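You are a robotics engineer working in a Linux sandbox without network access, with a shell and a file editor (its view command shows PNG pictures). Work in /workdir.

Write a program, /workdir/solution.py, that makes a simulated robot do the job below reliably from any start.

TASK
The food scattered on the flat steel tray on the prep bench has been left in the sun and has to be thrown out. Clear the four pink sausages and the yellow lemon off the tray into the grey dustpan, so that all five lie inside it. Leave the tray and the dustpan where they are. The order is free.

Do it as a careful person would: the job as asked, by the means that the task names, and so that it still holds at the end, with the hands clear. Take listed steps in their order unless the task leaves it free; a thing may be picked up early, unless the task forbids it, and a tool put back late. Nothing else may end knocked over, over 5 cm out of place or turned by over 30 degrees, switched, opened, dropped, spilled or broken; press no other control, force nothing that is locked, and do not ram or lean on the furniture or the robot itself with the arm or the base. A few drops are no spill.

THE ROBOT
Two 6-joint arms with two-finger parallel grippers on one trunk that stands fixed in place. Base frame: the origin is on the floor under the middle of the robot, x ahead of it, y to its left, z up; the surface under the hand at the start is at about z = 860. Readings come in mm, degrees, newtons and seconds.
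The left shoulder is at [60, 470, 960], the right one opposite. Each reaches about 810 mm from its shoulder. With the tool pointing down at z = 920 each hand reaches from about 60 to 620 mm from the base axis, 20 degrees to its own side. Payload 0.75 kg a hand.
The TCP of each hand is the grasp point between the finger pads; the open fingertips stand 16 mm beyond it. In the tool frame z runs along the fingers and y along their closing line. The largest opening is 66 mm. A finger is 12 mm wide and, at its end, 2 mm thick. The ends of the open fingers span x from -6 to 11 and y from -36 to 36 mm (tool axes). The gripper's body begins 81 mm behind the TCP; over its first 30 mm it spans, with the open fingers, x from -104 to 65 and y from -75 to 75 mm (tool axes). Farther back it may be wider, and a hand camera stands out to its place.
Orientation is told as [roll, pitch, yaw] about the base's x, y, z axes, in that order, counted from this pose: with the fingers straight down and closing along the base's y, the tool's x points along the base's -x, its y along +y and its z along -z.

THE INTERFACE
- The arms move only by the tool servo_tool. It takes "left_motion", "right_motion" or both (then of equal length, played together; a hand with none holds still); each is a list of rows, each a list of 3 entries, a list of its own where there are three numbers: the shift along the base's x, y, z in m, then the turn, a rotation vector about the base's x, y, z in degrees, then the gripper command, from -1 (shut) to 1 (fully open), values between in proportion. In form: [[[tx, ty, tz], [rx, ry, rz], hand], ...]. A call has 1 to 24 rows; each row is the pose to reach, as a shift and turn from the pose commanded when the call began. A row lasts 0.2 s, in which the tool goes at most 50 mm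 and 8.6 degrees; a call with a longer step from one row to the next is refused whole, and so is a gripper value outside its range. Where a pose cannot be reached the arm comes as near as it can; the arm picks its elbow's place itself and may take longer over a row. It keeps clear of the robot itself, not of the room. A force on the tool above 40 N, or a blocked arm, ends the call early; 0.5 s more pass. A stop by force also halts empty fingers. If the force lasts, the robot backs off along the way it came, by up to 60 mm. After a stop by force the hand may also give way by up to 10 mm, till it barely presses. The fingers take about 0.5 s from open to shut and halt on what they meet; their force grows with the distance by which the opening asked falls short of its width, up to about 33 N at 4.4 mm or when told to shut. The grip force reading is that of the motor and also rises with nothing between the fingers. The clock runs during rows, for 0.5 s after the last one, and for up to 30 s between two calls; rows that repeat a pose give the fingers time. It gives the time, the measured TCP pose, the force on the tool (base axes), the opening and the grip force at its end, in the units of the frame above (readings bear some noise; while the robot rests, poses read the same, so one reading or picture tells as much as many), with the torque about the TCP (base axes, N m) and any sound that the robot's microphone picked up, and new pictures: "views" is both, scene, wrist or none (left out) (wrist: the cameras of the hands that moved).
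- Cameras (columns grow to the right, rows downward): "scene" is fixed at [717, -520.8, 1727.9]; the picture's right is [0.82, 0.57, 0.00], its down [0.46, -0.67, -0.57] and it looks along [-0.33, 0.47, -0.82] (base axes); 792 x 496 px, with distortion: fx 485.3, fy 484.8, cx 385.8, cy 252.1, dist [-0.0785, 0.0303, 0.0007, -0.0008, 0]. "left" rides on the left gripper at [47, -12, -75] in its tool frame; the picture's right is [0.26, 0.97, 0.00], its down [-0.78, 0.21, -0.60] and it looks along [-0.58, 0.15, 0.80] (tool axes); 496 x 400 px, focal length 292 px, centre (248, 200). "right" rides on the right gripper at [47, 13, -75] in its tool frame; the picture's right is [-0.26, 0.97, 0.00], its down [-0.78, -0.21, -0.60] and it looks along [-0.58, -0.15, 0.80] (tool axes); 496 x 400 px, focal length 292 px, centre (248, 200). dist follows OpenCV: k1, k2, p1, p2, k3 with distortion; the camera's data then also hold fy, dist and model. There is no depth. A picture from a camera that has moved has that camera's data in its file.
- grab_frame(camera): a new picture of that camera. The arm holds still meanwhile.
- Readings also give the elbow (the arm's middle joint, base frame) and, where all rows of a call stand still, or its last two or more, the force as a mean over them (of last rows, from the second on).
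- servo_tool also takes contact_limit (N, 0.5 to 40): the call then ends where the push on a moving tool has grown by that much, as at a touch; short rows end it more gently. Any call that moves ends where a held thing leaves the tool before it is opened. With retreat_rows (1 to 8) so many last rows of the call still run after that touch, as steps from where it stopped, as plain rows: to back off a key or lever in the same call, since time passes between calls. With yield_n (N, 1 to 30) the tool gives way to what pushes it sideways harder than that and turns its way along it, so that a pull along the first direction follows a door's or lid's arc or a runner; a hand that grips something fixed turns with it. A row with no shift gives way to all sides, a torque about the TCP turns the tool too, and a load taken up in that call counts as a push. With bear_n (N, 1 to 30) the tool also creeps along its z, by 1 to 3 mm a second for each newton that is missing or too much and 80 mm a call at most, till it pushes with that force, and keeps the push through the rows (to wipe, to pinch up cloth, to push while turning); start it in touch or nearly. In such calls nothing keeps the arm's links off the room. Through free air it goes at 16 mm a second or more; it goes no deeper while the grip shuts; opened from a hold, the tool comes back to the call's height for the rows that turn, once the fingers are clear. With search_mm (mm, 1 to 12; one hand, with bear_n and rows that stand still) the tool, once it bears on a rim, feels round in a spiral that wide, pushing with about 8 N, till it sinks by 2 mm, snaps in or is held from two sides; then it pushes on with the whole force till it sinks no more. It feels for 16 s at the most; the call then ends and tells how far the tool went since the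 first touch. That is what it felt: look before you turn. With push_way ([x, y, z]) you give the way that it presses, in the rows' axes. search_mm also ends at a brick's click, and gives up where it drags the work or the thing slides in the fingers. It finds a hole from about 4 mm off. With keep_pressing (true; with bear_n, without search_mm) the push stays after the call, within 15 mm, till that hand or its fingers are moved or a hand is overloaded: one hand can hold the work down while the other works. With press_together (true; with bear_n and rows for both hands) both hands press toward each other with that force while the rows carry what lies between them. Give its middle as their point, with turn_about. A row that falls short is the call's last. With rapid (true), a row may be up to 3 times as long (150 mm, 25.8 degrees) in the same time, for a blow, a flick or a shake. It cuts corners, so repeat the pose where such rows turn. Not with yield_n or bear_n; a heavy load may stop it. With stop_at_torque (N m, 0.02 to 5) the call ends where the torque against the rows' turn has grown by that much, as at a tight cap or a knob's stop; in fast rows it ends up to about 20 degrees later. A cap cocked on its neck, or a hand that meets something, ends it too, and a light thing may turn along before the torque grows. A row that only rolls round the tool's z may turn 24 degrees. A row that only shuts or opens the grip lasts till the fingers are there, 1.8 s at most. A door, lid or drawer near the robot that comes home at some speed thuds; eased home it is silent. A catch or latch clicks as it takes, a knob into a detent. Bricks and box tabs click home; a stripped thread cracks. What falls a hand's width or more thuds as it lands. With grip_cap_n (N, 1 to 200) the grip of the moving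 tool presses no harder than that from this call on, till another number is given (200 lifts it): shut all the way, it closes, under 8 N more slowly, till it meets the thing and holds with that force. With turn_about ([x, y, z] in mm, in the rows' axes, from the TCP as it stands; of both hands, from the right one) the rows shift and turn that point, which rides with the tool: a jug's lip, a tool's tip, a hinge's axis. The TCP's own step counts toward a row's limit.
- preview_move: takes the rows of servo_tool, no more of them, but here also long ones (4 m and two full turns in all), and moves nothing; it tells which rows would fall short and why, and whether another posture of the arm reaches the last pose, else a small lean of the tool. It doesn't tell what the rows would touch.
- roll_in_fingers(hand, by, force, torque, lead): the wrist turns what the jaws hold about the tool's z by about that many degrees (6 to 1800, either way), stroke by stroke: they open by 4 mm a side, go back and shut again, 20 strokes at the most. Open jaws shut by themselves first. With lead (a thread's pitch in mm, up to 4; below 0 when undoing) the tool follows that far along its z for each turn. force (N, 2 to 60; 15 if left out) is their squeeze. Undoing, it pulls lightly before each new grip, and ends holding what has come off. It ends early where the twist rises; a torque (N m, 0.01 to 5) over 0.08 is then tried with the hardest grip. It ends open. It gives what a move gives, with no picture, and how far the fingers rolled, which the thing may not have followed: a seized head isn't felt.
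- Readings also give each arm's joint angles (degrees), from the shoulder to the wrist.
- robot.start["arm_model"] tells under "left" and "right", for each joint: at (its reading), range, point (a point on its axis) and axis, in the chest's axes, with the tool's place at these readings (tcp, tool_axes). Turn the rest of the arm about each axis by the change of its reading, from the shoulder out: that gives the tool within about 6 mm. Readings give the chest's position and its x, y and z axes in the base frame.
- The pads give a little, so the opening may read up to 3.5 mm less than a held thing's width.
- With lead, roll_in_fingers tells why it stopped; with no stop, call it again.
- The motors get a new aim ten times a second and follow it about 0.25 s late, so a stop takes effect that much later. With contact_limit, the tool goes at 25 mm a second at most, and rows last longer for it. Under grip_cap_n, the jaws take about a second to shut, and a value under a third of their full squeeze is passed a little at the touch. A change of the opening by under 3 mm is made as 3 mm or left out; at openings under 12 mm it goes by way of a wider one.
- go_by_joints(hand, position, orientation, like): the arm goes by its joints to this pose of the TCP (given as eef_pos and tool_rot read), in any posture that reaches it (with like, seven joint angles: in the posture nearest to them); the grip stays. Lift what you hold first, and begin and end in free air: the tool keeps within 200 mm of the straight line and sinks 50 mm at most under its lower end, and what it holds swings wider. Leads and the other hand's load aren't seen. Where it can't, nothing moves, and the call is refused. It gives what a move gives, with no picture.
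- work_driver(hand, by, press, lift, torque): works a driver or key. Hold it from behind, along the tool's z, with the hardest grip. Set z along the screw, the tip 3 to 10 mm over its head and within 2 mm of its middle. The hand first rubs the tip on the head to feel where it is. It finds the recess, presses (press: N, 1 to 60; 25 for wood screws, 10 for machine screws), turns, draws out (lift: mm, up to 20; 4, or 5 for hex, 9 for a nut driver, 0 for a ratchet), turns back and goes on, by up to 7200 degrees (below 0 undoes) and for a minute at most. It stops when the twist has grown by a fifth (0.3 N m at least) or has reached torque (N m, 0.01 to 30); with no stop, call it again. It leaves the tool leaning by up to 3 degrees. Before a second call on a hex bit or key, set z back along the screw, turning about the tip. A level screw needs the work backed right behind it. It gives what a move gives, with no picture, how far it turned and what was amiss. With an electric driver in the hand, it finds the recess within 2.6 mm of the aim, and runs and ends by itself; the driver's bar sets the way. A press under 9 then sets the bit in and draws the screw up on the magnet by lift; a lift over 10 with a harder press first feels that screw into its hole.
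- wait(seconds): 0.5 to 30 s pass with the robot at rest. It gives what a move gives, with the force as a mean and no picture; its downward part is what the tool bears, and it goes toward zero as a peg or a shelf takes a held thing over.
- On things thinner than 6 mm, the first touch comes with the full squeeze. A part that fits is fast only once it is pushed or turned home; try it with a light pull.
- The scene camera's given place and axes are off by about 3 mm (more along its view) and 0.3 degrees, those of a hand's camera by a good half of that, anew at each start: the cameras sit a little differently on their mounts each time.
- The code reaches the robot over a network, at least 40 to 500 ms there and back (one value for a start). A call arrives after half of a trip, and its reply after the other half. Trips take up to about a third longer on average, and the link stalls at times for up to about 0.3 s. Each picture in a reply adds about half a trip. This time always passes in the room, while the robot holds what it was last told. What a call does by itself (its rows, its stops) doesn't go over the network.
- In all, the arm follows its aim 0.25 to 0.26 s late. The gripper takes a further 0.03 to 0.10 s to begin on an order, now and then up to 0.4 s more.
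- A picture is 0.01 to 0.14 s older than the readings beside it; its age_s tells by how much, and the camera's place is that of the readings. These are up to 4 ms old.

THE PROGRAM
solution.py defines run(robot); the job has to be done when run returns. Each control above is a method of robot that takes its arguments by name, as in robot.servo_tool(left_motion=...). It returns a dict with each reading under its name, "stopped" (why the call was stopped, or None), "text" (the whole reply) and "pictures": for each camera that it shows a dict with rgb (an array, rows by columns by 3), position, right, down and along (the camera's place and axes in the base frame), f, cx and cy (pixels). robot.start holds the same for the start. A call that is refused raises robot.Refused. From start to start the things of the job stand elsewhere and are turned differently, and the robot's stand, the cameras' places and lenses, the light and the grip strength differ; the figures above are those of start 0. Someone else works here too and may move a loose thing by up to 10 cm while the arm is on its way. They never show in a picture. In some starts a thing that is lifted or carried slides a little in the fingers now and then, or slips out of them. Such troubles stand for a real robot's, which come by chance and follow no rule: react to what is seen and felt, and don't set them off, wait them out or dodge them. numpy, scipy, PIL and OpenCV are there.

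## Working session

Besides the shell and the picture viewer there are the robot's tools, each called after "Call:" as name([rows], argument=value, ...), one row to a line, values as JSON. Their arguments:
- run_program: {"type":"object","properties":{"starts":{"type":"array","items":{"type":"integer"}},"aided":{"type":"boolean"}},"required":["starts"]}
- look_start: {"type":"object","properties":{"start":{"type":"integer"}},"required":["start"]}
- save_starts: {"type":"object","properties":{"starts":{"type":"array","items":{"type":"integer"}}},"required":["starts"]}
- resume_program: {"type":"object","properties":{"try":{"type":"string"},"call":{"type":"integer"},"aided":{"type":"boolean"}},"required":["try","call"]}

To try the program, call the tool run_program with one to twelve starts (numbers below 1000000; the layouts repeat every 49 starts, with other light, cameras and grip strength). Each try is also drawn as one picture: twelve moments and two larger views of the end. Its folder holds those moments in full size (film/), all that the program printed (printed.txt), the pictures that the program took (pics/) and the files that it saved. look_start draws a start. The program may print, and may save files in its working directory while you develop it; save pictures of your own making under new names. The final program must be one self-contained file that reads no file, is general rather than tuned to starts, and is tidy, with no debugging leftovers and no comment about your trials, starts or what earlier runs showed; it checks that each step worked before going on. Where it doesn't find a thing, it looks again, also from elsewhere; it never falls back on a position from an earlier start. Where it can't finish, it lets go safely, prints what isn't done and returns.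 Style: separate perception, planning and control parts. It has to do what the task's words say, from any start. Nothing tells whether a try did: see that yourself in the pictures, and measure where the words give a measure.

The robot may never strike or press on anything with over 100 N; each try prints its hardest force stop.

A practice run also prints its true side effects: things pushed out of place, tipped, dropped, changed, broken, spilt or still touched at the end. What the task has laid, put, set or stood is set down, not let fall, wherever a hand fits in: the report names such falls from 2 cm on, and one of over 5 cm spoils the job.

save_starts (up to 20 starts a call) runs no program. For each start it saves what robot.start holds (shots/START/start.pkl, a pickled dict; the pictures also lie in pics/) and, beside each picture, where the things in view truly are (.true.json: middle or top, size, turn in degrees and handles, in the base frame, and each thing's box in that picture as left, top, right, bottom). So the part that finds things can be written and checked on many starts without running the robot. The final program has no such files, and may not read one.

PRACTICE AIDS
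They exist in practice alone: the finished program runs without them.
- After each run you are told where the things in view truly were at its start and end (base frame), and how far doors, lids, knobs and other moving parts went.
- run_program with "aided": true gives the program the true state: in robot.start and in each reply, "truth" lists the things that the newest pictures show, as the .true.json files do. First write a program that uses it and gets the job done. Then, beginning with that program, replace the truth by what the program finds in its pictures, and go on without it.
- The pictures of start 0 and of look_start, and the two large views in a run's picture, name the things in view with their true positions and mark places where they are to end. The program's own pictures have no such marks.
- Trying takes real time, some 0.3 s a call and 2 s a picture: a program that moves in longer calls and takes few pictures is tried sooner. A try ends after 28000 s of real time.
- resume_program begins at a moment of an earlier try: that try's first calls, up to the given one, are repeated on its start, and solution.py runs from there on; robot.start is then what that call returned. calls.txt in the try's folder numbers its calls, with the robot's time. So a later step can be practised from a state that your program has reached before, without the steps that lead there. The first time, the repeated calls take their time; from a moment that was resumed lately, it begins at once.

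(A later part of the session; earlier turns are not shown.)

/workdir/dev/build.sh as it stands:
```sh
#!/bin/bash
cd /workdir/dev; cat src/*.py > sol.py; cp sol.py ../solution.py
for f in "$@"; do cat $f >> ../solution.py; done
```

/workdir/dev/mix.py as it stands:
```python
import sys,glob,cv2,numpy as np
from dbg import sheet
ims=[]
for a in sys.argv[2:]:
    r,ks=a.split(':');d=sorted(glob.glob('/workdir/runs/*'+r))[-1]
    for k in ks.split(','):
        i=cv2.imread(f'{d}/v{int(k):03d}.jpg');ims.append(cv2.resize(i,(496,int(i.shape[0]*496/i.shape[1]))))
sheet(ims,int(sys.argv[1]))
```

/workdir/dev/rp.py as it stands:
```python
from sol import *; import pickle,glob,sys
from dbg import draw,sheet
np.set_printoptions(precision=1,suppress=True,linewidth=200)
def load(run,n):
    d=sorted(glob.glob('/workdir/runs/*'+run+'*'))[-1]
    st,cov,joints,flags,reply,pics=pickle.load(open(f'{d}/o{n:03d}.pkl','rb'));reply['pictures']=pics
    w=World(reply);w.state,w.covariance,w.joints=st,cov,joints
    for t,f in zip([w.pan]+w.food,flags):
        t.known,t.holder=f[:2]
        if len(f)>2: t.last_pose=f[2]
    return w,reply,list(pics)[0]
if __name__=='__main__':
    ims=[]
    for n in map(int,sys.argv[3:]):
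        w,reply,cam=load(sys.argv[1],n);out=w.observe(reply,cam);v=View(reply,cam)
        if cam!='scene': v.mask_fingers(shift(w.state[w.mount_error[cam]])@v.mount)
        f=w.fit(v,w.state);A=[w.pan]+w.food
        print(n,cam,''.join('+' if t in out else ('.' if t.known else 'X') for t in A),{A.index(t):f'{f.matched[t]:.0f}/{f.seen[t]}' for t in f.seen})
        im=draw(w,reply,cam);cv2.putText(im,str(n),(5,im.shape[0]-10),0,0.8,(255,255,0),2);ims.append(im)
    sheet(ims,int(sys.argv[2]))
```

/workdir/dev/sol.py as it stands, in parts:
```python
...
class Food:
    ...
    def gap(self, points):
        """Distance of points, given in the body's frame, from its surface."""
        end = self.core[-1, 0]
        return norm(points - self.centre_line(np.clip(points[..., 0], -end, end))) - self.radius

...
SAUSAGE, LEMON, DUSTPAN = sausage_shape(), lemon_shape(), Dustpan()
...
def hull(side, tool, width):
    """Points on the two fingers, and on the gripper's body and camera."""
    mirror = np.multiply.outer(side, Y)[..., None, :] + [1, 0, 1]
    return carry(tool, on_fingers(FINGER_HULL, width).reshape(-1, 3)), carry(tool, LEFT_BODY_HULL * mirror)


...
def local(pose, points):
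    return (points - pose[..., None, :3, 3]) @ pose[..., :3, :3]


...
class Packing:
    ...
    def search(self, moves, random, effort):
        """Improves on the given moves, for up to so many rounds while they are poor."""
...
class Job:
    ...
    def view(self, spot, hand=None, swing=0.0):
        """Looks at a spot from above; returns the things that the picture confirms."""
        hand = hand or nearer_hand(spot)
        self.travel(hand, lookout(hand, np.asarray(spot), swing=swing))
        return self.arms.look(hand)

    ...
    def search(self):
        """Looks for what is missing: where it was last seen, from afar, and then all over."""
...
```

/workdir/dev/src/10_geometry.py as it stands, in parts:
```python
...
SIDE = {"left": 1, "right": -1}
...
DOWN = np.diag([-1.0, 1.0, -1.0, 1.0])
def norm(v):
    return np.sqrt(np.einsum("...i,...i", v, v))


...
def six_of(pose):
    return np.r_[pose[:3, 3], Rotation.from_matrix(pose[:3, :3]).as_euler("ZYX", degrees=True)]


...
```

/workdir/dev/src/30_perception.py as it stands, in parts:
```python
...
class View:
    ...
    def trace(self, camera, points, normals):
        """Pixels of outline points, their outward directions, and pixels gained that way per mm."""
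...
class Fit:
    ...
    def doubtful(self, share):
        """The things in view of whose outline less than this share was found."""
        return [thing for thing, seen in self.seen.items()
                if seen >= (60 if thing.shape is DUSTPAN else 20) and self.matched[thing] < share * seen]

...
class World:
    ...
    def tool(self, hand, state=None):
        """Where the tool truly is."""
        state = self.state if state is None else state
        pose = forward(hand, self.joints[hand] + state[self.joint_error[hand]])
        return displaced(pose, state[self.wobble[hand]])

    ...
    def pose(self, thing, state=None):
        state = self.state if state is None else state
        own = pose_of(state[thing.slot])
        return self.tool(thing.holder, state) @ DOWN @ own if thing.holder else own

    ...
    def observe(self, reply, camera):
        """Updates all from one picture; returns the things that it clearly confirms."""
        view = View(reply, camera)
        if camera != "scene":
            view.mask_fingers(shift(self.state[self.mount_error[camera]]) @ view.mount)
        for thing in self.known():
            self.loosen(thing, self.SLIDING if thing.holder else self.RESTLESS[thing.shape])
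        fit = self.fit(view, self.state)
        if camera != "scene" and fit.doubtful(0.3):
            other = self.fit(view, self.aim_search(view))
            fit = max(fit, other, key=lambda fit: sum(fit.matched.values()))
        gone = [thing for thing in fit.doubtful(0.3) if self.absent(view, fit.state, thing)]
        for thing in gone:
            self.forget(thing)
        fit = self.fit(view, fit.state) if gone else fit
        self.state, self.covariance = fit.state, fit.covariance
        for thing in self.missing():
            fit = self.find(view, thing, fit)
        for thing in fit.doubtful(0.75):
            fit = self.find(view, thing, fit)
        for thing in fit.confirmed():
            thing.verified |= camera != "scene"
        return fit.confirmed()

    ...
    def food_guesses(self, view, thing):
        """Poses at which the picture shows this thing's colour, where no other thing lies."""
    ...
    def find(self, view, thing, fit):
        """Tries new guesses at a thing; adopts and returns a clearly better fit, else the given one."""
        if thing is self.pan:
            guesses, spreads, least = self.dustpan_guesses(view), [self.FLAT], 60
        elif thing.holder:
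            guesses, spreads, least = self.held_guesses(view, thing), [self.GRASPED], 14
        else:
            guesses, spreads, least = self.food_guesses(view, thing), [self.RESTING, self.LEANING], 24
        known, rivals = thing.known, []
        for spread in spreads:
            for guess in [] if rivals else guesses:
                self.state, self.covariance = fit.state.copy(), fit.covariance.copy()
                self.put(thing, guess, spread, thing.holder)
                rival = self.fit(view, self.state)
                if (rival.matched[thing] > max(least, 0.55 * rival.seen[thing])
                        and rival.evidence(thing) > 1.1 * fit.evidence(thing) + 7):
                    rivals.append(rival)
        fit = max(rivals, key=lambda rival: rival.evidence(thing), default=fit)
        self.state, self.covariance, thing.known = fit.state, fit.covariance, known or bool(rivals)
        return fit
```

```bash
cd /workdir/dev; python - <<'E'
p='src/30_perception.py';s=open(p).read()
def rep(a,b):
    global s
    assert a in s,a
    s=s.replace(a,b)
rep('''            guesses, spreads, least = self.food_guesses(view, thing), [self.RESTING, self.LEANING], 24
''','''            guesses, spreads, least = self.food_guesses(view, thing), [self.RESTING], 24
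            spreads += [] if thing.known or view.camera == "scene" else [self.LEANING]
''')
rep('''        for thing in fit.doubtful(0.75):
            fit = self.find(view, thing, fit)
''','''        for thing in fit.doubtful(0.75):
            if not thing.holder or thing.shape is SAUSAGE and thing in fit.doubtful(0.55):
                fit = self.find(view, thing, fit)
''')
open(p,'w').write(s)
E
./build.sh; time python seq.py 012_start14:33,34,35,36 012_start0:30,33,34,24 012_start7:41,42,43,44 014_start15:10,13,14,23
```

```text
012_start14 lost 0 conf 159 cpu 19  | 2l +++++. 4:-10,-3,0,3 | 16r ++.++. jump4 59 | 36r +..++. 3h:-4,-3,-4,-10 | 44l ..+... 2h:-1,0,7,-1 | 45l +.+..+ 2h:-0,3,7,4 | 49l .+.... jump1 14
012_start0 lost 0 conf 182 cpu 22  | 22l +..+.+ 5h:8,-2,-3,1 | 24l ...+.+ 5h:12,-2,-0,-1 | 25l +..+.+ jump5 35 5:7,-0,-0,-1 | 26l .++.+. 1:7,4,1,-7 2:9,2,1,0 4:7,3,1,-0 | 27l .++.+. 1:7,3,0,-7 2:8,2,1,0 4:8,3,1,-0 | 28l .++.+. 1:7,3,0,-7 2:8,2,1,-0 4:8,3,1,-0 | 29l ....+. 4:7,2,1,-0 | 30l ..+.+. 2:8,2,1,-0 4h:9,1,2,-3 | 31l .++.+. 2:8,2,1,-1 4h:10,2,1,-2 | 32l +...++ 4h:9,0,1,-1 5:8,-0,-0,-1 | 33l +...++ 4h:8,-1,0,-1 5:8,-0,-0,-1 | 34l ....++ 4h:18,-5,-2,-4 5:8,-0,-0,-1 | 65r .+...+ 5:-6,4,2,3 | 66r ++++++ jump1 15 jump5 15
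012_start7 lost 0 conf 159 cpu 19  | 1s ++++++ 1:1,4,-0,15 | 26r .+..++ jump1 12 | 43r +.++.+ 5h:-6,-0,-10,5 | 44r +...++ 5h:-9,1,-15,9
014_start15 lost 0 conf 151 cpu 13  | 21r .+.+.+ 1:-5,4,-0,-16
held 105 mean [ 0.6  0.4 -0.2 -1.4] std [3.4 1.5 2.5 3.1] p95 [8.8 2.5 5.1 8.5]
rest 1109 mean [-0.3  0.8  0.6 -0.7] std [2.  2.  0.8 2.7] p95 [4.9 3.6 1.9 7.5]
real	0m39.115s
user	1m13.137s
sys	0m0.750s
```

View /workdir/dev/m0.png

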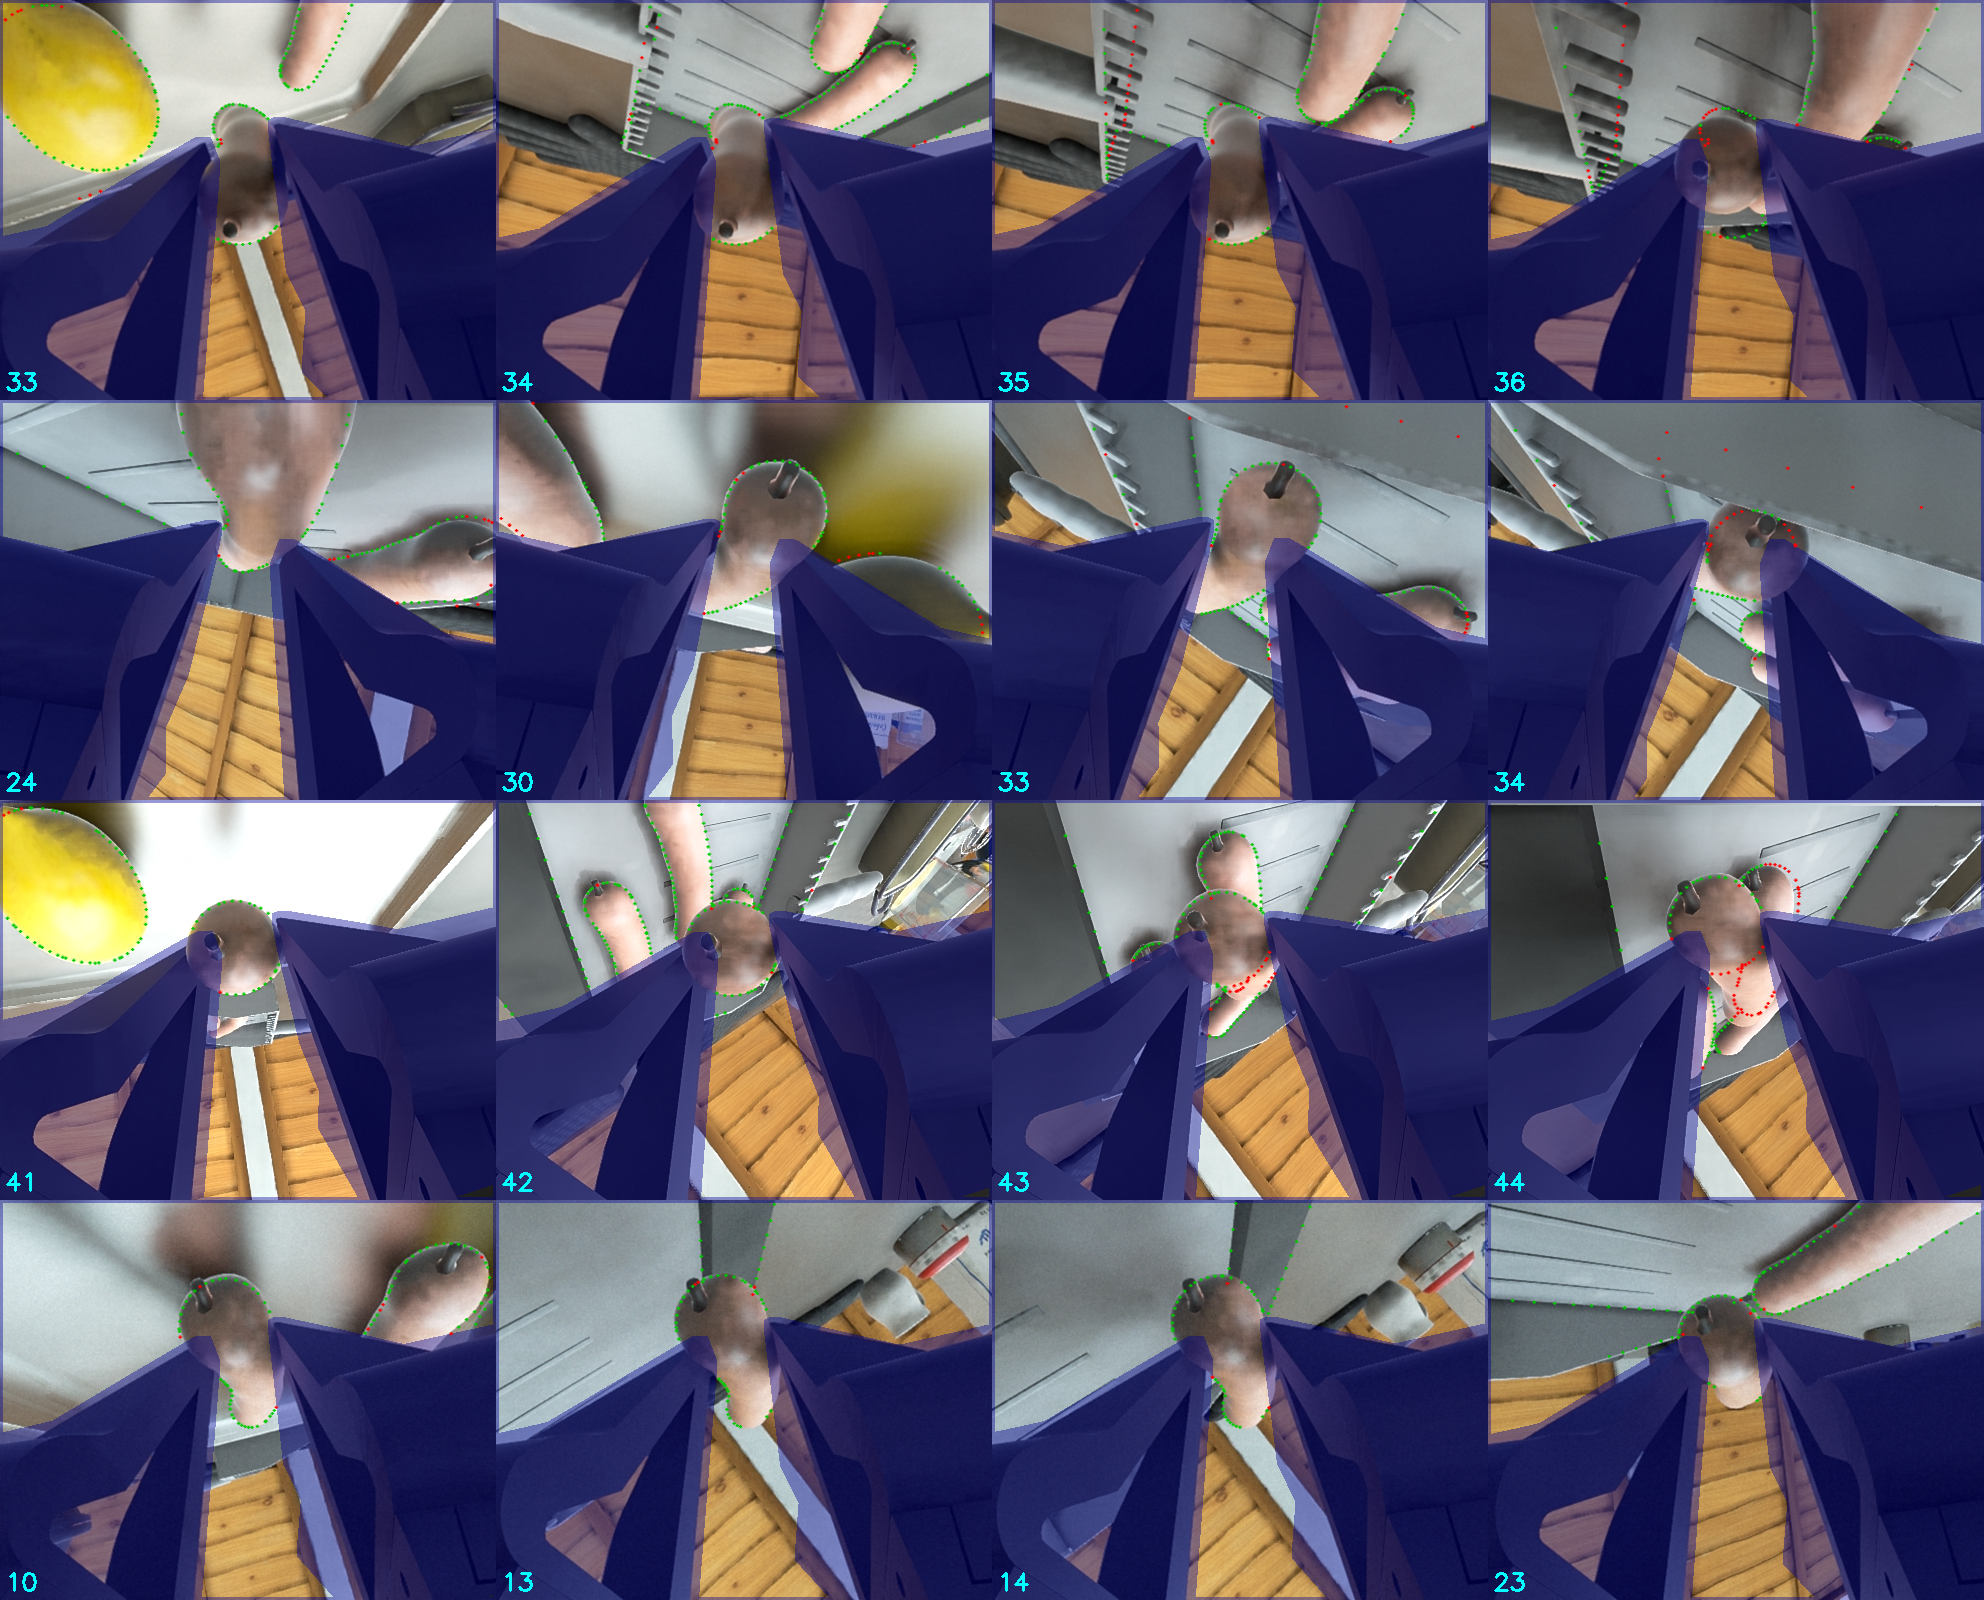

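```bash
cd /workdir/dev; cat > fs.py <<'E'
import re,glob,sys,numpy as np
for d in sorted(sum([glob.glob('/workdir/runs/'+a+'*') for a in sys.argv[1:]],[])):
    R=[]
    for l in open(d+'/trace.txt'):
        m=re.search(r'F \[(.*?)\] w (\S+) d (\d+)',l)
        if m: R.append((int(m[3]),np.linalg.norm([float(x) for x in m[1].split()])))
    R=np.array(R);print(d.split('/')[-1],' '.join(f"{a}-{b}:{R[(R[:,0]>=a)&(R[:,0]<b),1].max(initial=0):.0f}" for a,b in((0,500),(500,550),(550,570),(570,578),(578,584),(584,590),(590,620))))
E
python fs.py 011 012 014; grep -n -B6 -A8 "stopped" ../runs/014_start3/trace.txt | grep -v "vs truth" | cut -c1-330
```

```text
011_start1 0-500:21 500-550:23 550-570:32 570-578:33 578-584:0 584-590:0 590-620:0
011_start5 0-500:19 500-550:22 550-570:22 570-578:30 578-584:0 584-590:0 590-620:0
011_start8 0-500:20 500-550:25 550-570:27 570-578:33 578-584:30 584-590:0 590-620:0
012_start0 0-500:22 500-550:25 550-570:33 570-578:29 578-584:33 584-590:38 590-620:8
012_start14 0-500:15 500-550:20 550-570:31 570-578:36 578-584:35 584-590:40 590-620:36
012_start7 0-500:16 500-550:25 550-570:27 570-578:26 578-584:28 584-590:33 590-620:7
012_start8 0-500:17 500-550:27 550-570:30 570-578:33 578-584:39 584-590:39 590-620:11
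014_start1 0-500:18 500-550:21 550-570:30 570-578:31 578-584:31 584-590:34 590-620:10
014_start15 0-500:15 500-550:24 550-570:31 570-578:28 578-584:33 584-590:34 590-620:34
014_start19 0-500:17 500-550:26 550-570:29 570-578:7 578-584:30 584-590:32 590-620:8
014_start2 0-500:20 500-550:29 550-570:30 570-578:31 578-584:33 584-590:35 590-620:9
014_start22 0-500:16 500-550:26 550-570:29 570-578:29 578-584:34 584-590:35 590-620:0
014_start3 0-500:17 500-550:22 550-570:32 570-578:33 578-584:37 584-590:37 590-620:18
180-   search n=3 side=-1 cost=2.0 worst=0.6 [ 11.5  34.6  -0.2  70.3  55.1   2.  -70.8   1.4   3.8  -1. ]
181-  move r to [565.   -4.5 961.3] err [2.6 1.  0.5 0.4 0.7 0.2] F [-25.2 -25.1  -6.8] w 23.7 d 588 
182-  look 34 right t=174 cpu=0.2 +.++.. [ 0.1 -0.1  0.4 -0.1 -0.1  0. ]
183-     inhand [  8.7  -3.7 -21.3  -8.4  36.5  -4.3]
185-   search n=3 side=-1 cost=2.0 worst=0.6 [ 11.5  34.6  -0.2  70.2  55.1   2.  -70.8   1.4   3.8  -1. ]
186:  move r to [564.8  -4.9 961.2] err [ 1.1  1.4  0.  -0.1  0.3  0.4] F [-21.8 -22.4  -7.3] w 23.7 d 586 stopped in row 2 (right hand): the force on the tool passed its limit at 40 N (the readings are from after the stop); the commanded pose is now the measured one
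187-  move r to [564.8  -4.9 961.2] err [ 2.6  2.3  1.6  0.3 -0.3  0.2] F [ 3.1  2.6 -6.9] w 23.7 d 586 
188-  move r to [564.8  -4.9 920.2] err [-2.  -1.5 -3.5 -0.2 -0.  -0. ] F [12.6 13.4  3.8] w 23.7 d 572 
189-  move r to [564.8  -4.9 920.2] err [-1.2 -1.1  1.2 -0.1 -0.1  0.1] F [-18.8 -19.   -5.8] w 23.7 d 573 
190-  look 35 right t=180 cpu=0.2 +.+... [-0.1 -0.1  0.4 -0.1 -0.  -0. ]
191-     inhand [  8.4  -3.6 -21.2  -8.1  36.5  -4.5]
193-  move r to [565.1  -4.9 898.3] err [-0.5 -1.1  7.8  0.6 -0.6 -0.3] F [-3.9 -2.7  2.5] w 23.7 d 568 
194-  move r to [565.1  -4.9 898.3] err [-0.5 -1.   1.5  0.3 -0.2 -0.3] F [-22.1 -22.5  -2.4] w 23.7 d 569 
```

```bash
cd /workdir/dev; cat > mv.py <<'E'
"""when did unheld things truly move"""
import pickle,glob,sys,numpy as np
for d in sorted(sum([glob.glob('/workdir/runs/'+a+'*') for a in sys.argv[1:]],[])):
    known=[];out=[]
    for n,f in enumerate(sorted(glob.glob(d+'/o*.pkl')),1):
        st,cov,joints,flags,reply,pics=pickle.load(open(f,'rb'))
        tr=[t for t in reply.get('truth') or [] if t['name'] in('sausage','lemon','dustpan','steel tray','potato')]
        tcp=[np.array(reply[h+'_eef_pos']) for h in('left','right') if reply[h+'_gripper_width']<60 and reply[h+'_finger_force']>3]
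        used=[]
        for t in sorted(tr,key=lambda t:min([np.linalg.norm(k['c']-t['centre']) for k in known if k['name']==t['name']],default=0)):
            c=np.array(t['centre'],float);held=any(f[1] for f in flags) and t['name'] in('sausage','lemon') and any(np.linalg.norm(c-p)<55 for p in tcp) and c[2]>879+16*(t['name']=='lemon')
            C=[k for k in known if k['name']==t['name'] and not any(k is u for u in used)]
            if not C or (t['name']=='sausage' and sum(k['name']=='sausage' for k in known)<4 and min(np.linalg.norm(k['c']-c) for k in C)>30):
                k=dict(name=t['name'],c=c,n=n,held=False);known.append(k);used.append(k);continue
            H=[k for k in C if k['held']]
            k=H[0] if held and H else min(C,key=lambda k:np.linalg.norm(k['c']-c));used.append(k);D=c-k['c']
            if not held and np.linalg.norm(D[:2] if k['held'] else D)>(6 if k['held'] else 2.5): out.append(f"{k['n']}-{n}:{t['name'][0]}{'*' if k['held'] else ''}({D[0]:.0f},{D[1]:.0f},{D[2]:.0f})")
            k.update(c=c,n=n,held=held)
    print(d.split('/')[-1],*out)
E
python mv.py 014
```

```text
014_start1 9-10:s(1,4,1) 14-15:s*(3,13,-13) 19-20:s(1,5,1) 34-35:s(1,3,0) 45-46:s*(-1,8,-23)
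014_start15 18-19:l(7,-11,0)
014_start19 16-17:s(-63,5,0) 36-37:s*(3,-6,-22) 56-57:l*(-9,6,-18)
014_start2 5-6:s(-64,-27,0) 56-57:l*(8,-6,-9)
014_start22 29-30:s(0,3,0) 55-56:l*(0,-18,-11)
014_start3 26-27:s*(3,-6,-19) 56-57:l*(15,-8,-13)
```

```bash
cd /workdir/dev; cat > t12.py <<'E'
from rp import *
for n in (17,18,19,20):
    w,reply,cam=load('014_start15',n);tool=w.tool(cam);L=[t for t in reply['truth'] if t['name']=='lemon']
    P=w.pose(w.food[0]);f,b=hull(SIDE[cam],tool,reply[cam+'_gripper_width'])
    gf,gb=(LEMON.gap(local(P,p)) for p in(f,b))
    print(n,six_of(tool@DOWN),reply[cam+'_gripper_width'],'lemon',six_of(P),L and L[0]['centre'],'finger',gf.min().round(1),local(tool,f)[gf.argmin()],'body',gb.min().round(1),local(tool,b)[gb.argmin()],'lemon in tool',local(tool,P[None,:3,3]))
E
python t12.py; python mix.py 4 014_start15:17,18,19,20; grep -A14 "look 17 " ../runs/014_start15/trace.txt | grep -v "vs truth" | cut -c1-150
```

```text
17 [340.8 -72.4 918.2  22.5 -44.3 -20. ] 42.3 lemon [395.3 -13.  891.3  -1.   -0.3   0. ] [390.0, -15.0, 892.0] finger 22.7 [-1.  21.1 15.8] body 96.8 [-33.  75. -81.] lemon in tool [[-33.5  56.   54.4]]
18 [356.1 -74.2 900.3  22.  -43.8 -19.6] 42.3 lemon [395.2 -13.  891.3  -1.   -0.3   0. ] [390.0, -15.0, 892.0] finger 16.4 [-1.  21.  15.8] body 73.4 [-33.  75. -81.] lemon in tool [[-36.5  55.6  30.6]]
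19 [373.6 -74.7 886.6  22.  -43.8 -19.6] 42.1 lemon [395.3 -13.  891.3  -1.   -0.3   0. ] [397.0, -26.0, 892.0] finger 9.0 [-10.   23.3  -7.8] body 52.0 [-33.  75. -81.] lemon in tool [[-34.4  55.2   8.5]]
20 [373.5 -73.9 884.9  21.9 -43.7 -19.5] 23.2 lemon [395.3 -13.  891.3  -1.   -0.3   0. ] [397.0, -26.0, 892.0] finger 16.9 [-10.   13.9  -7.8] body 51.1 [-33.  75. -81.] lemon in tool [[-35.5  54.    7.4]]
  look 17 right t=113 cpu=0.2 ...+.. [-0.  -0.1  0.   0.   0.  -0. ]
  move r to [357.3 -73.3 900.3] err [-1.3 -1.   0.   0.1 -0.2 -0. ] F [ -5.7 -12.5   3. ] w 42.3 d 444 
  look 18 right t=115 cpu=0.1 ...+.. [-0.   0.  -0.1 -0.   0.   0. ]
  move r to [373.7 -74.9 885.3] err [ 0.8 -1.   1.1  0.2 -0.1  0. ] F [ -6.3 -12.    4. ] w 42.3 d 446 
  move r to [373.7 -74.9 885.3] err [ 1.  -0.5  1.3  0.1 -0.2 -0.1] F [ -3.6 -14.5   3.4] w 42.1 d 447 
  move r to [373.7 -74.9 885.3] err [-0.   0.2  1.4  0.  -0.1 -0.1] F [ -4.9 -13.7   4.5] w 42.1 d 447 
  look 19 right t=119 cpu=0.1 ...+.. [-0.   0.  -0.1 -0.   0.   0. ]
APPROACH -> True
  grip r 0 {'grip_cap_n': 12.0} -> 23.2 10.6 
  look 20 right t=122 cpu=0.2 ...+.. [-0.  0.  0.  0. -0.  0.]
     inhand [ 19.4  -8.9 -31.5 -14.8  49.5   4.9]
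```

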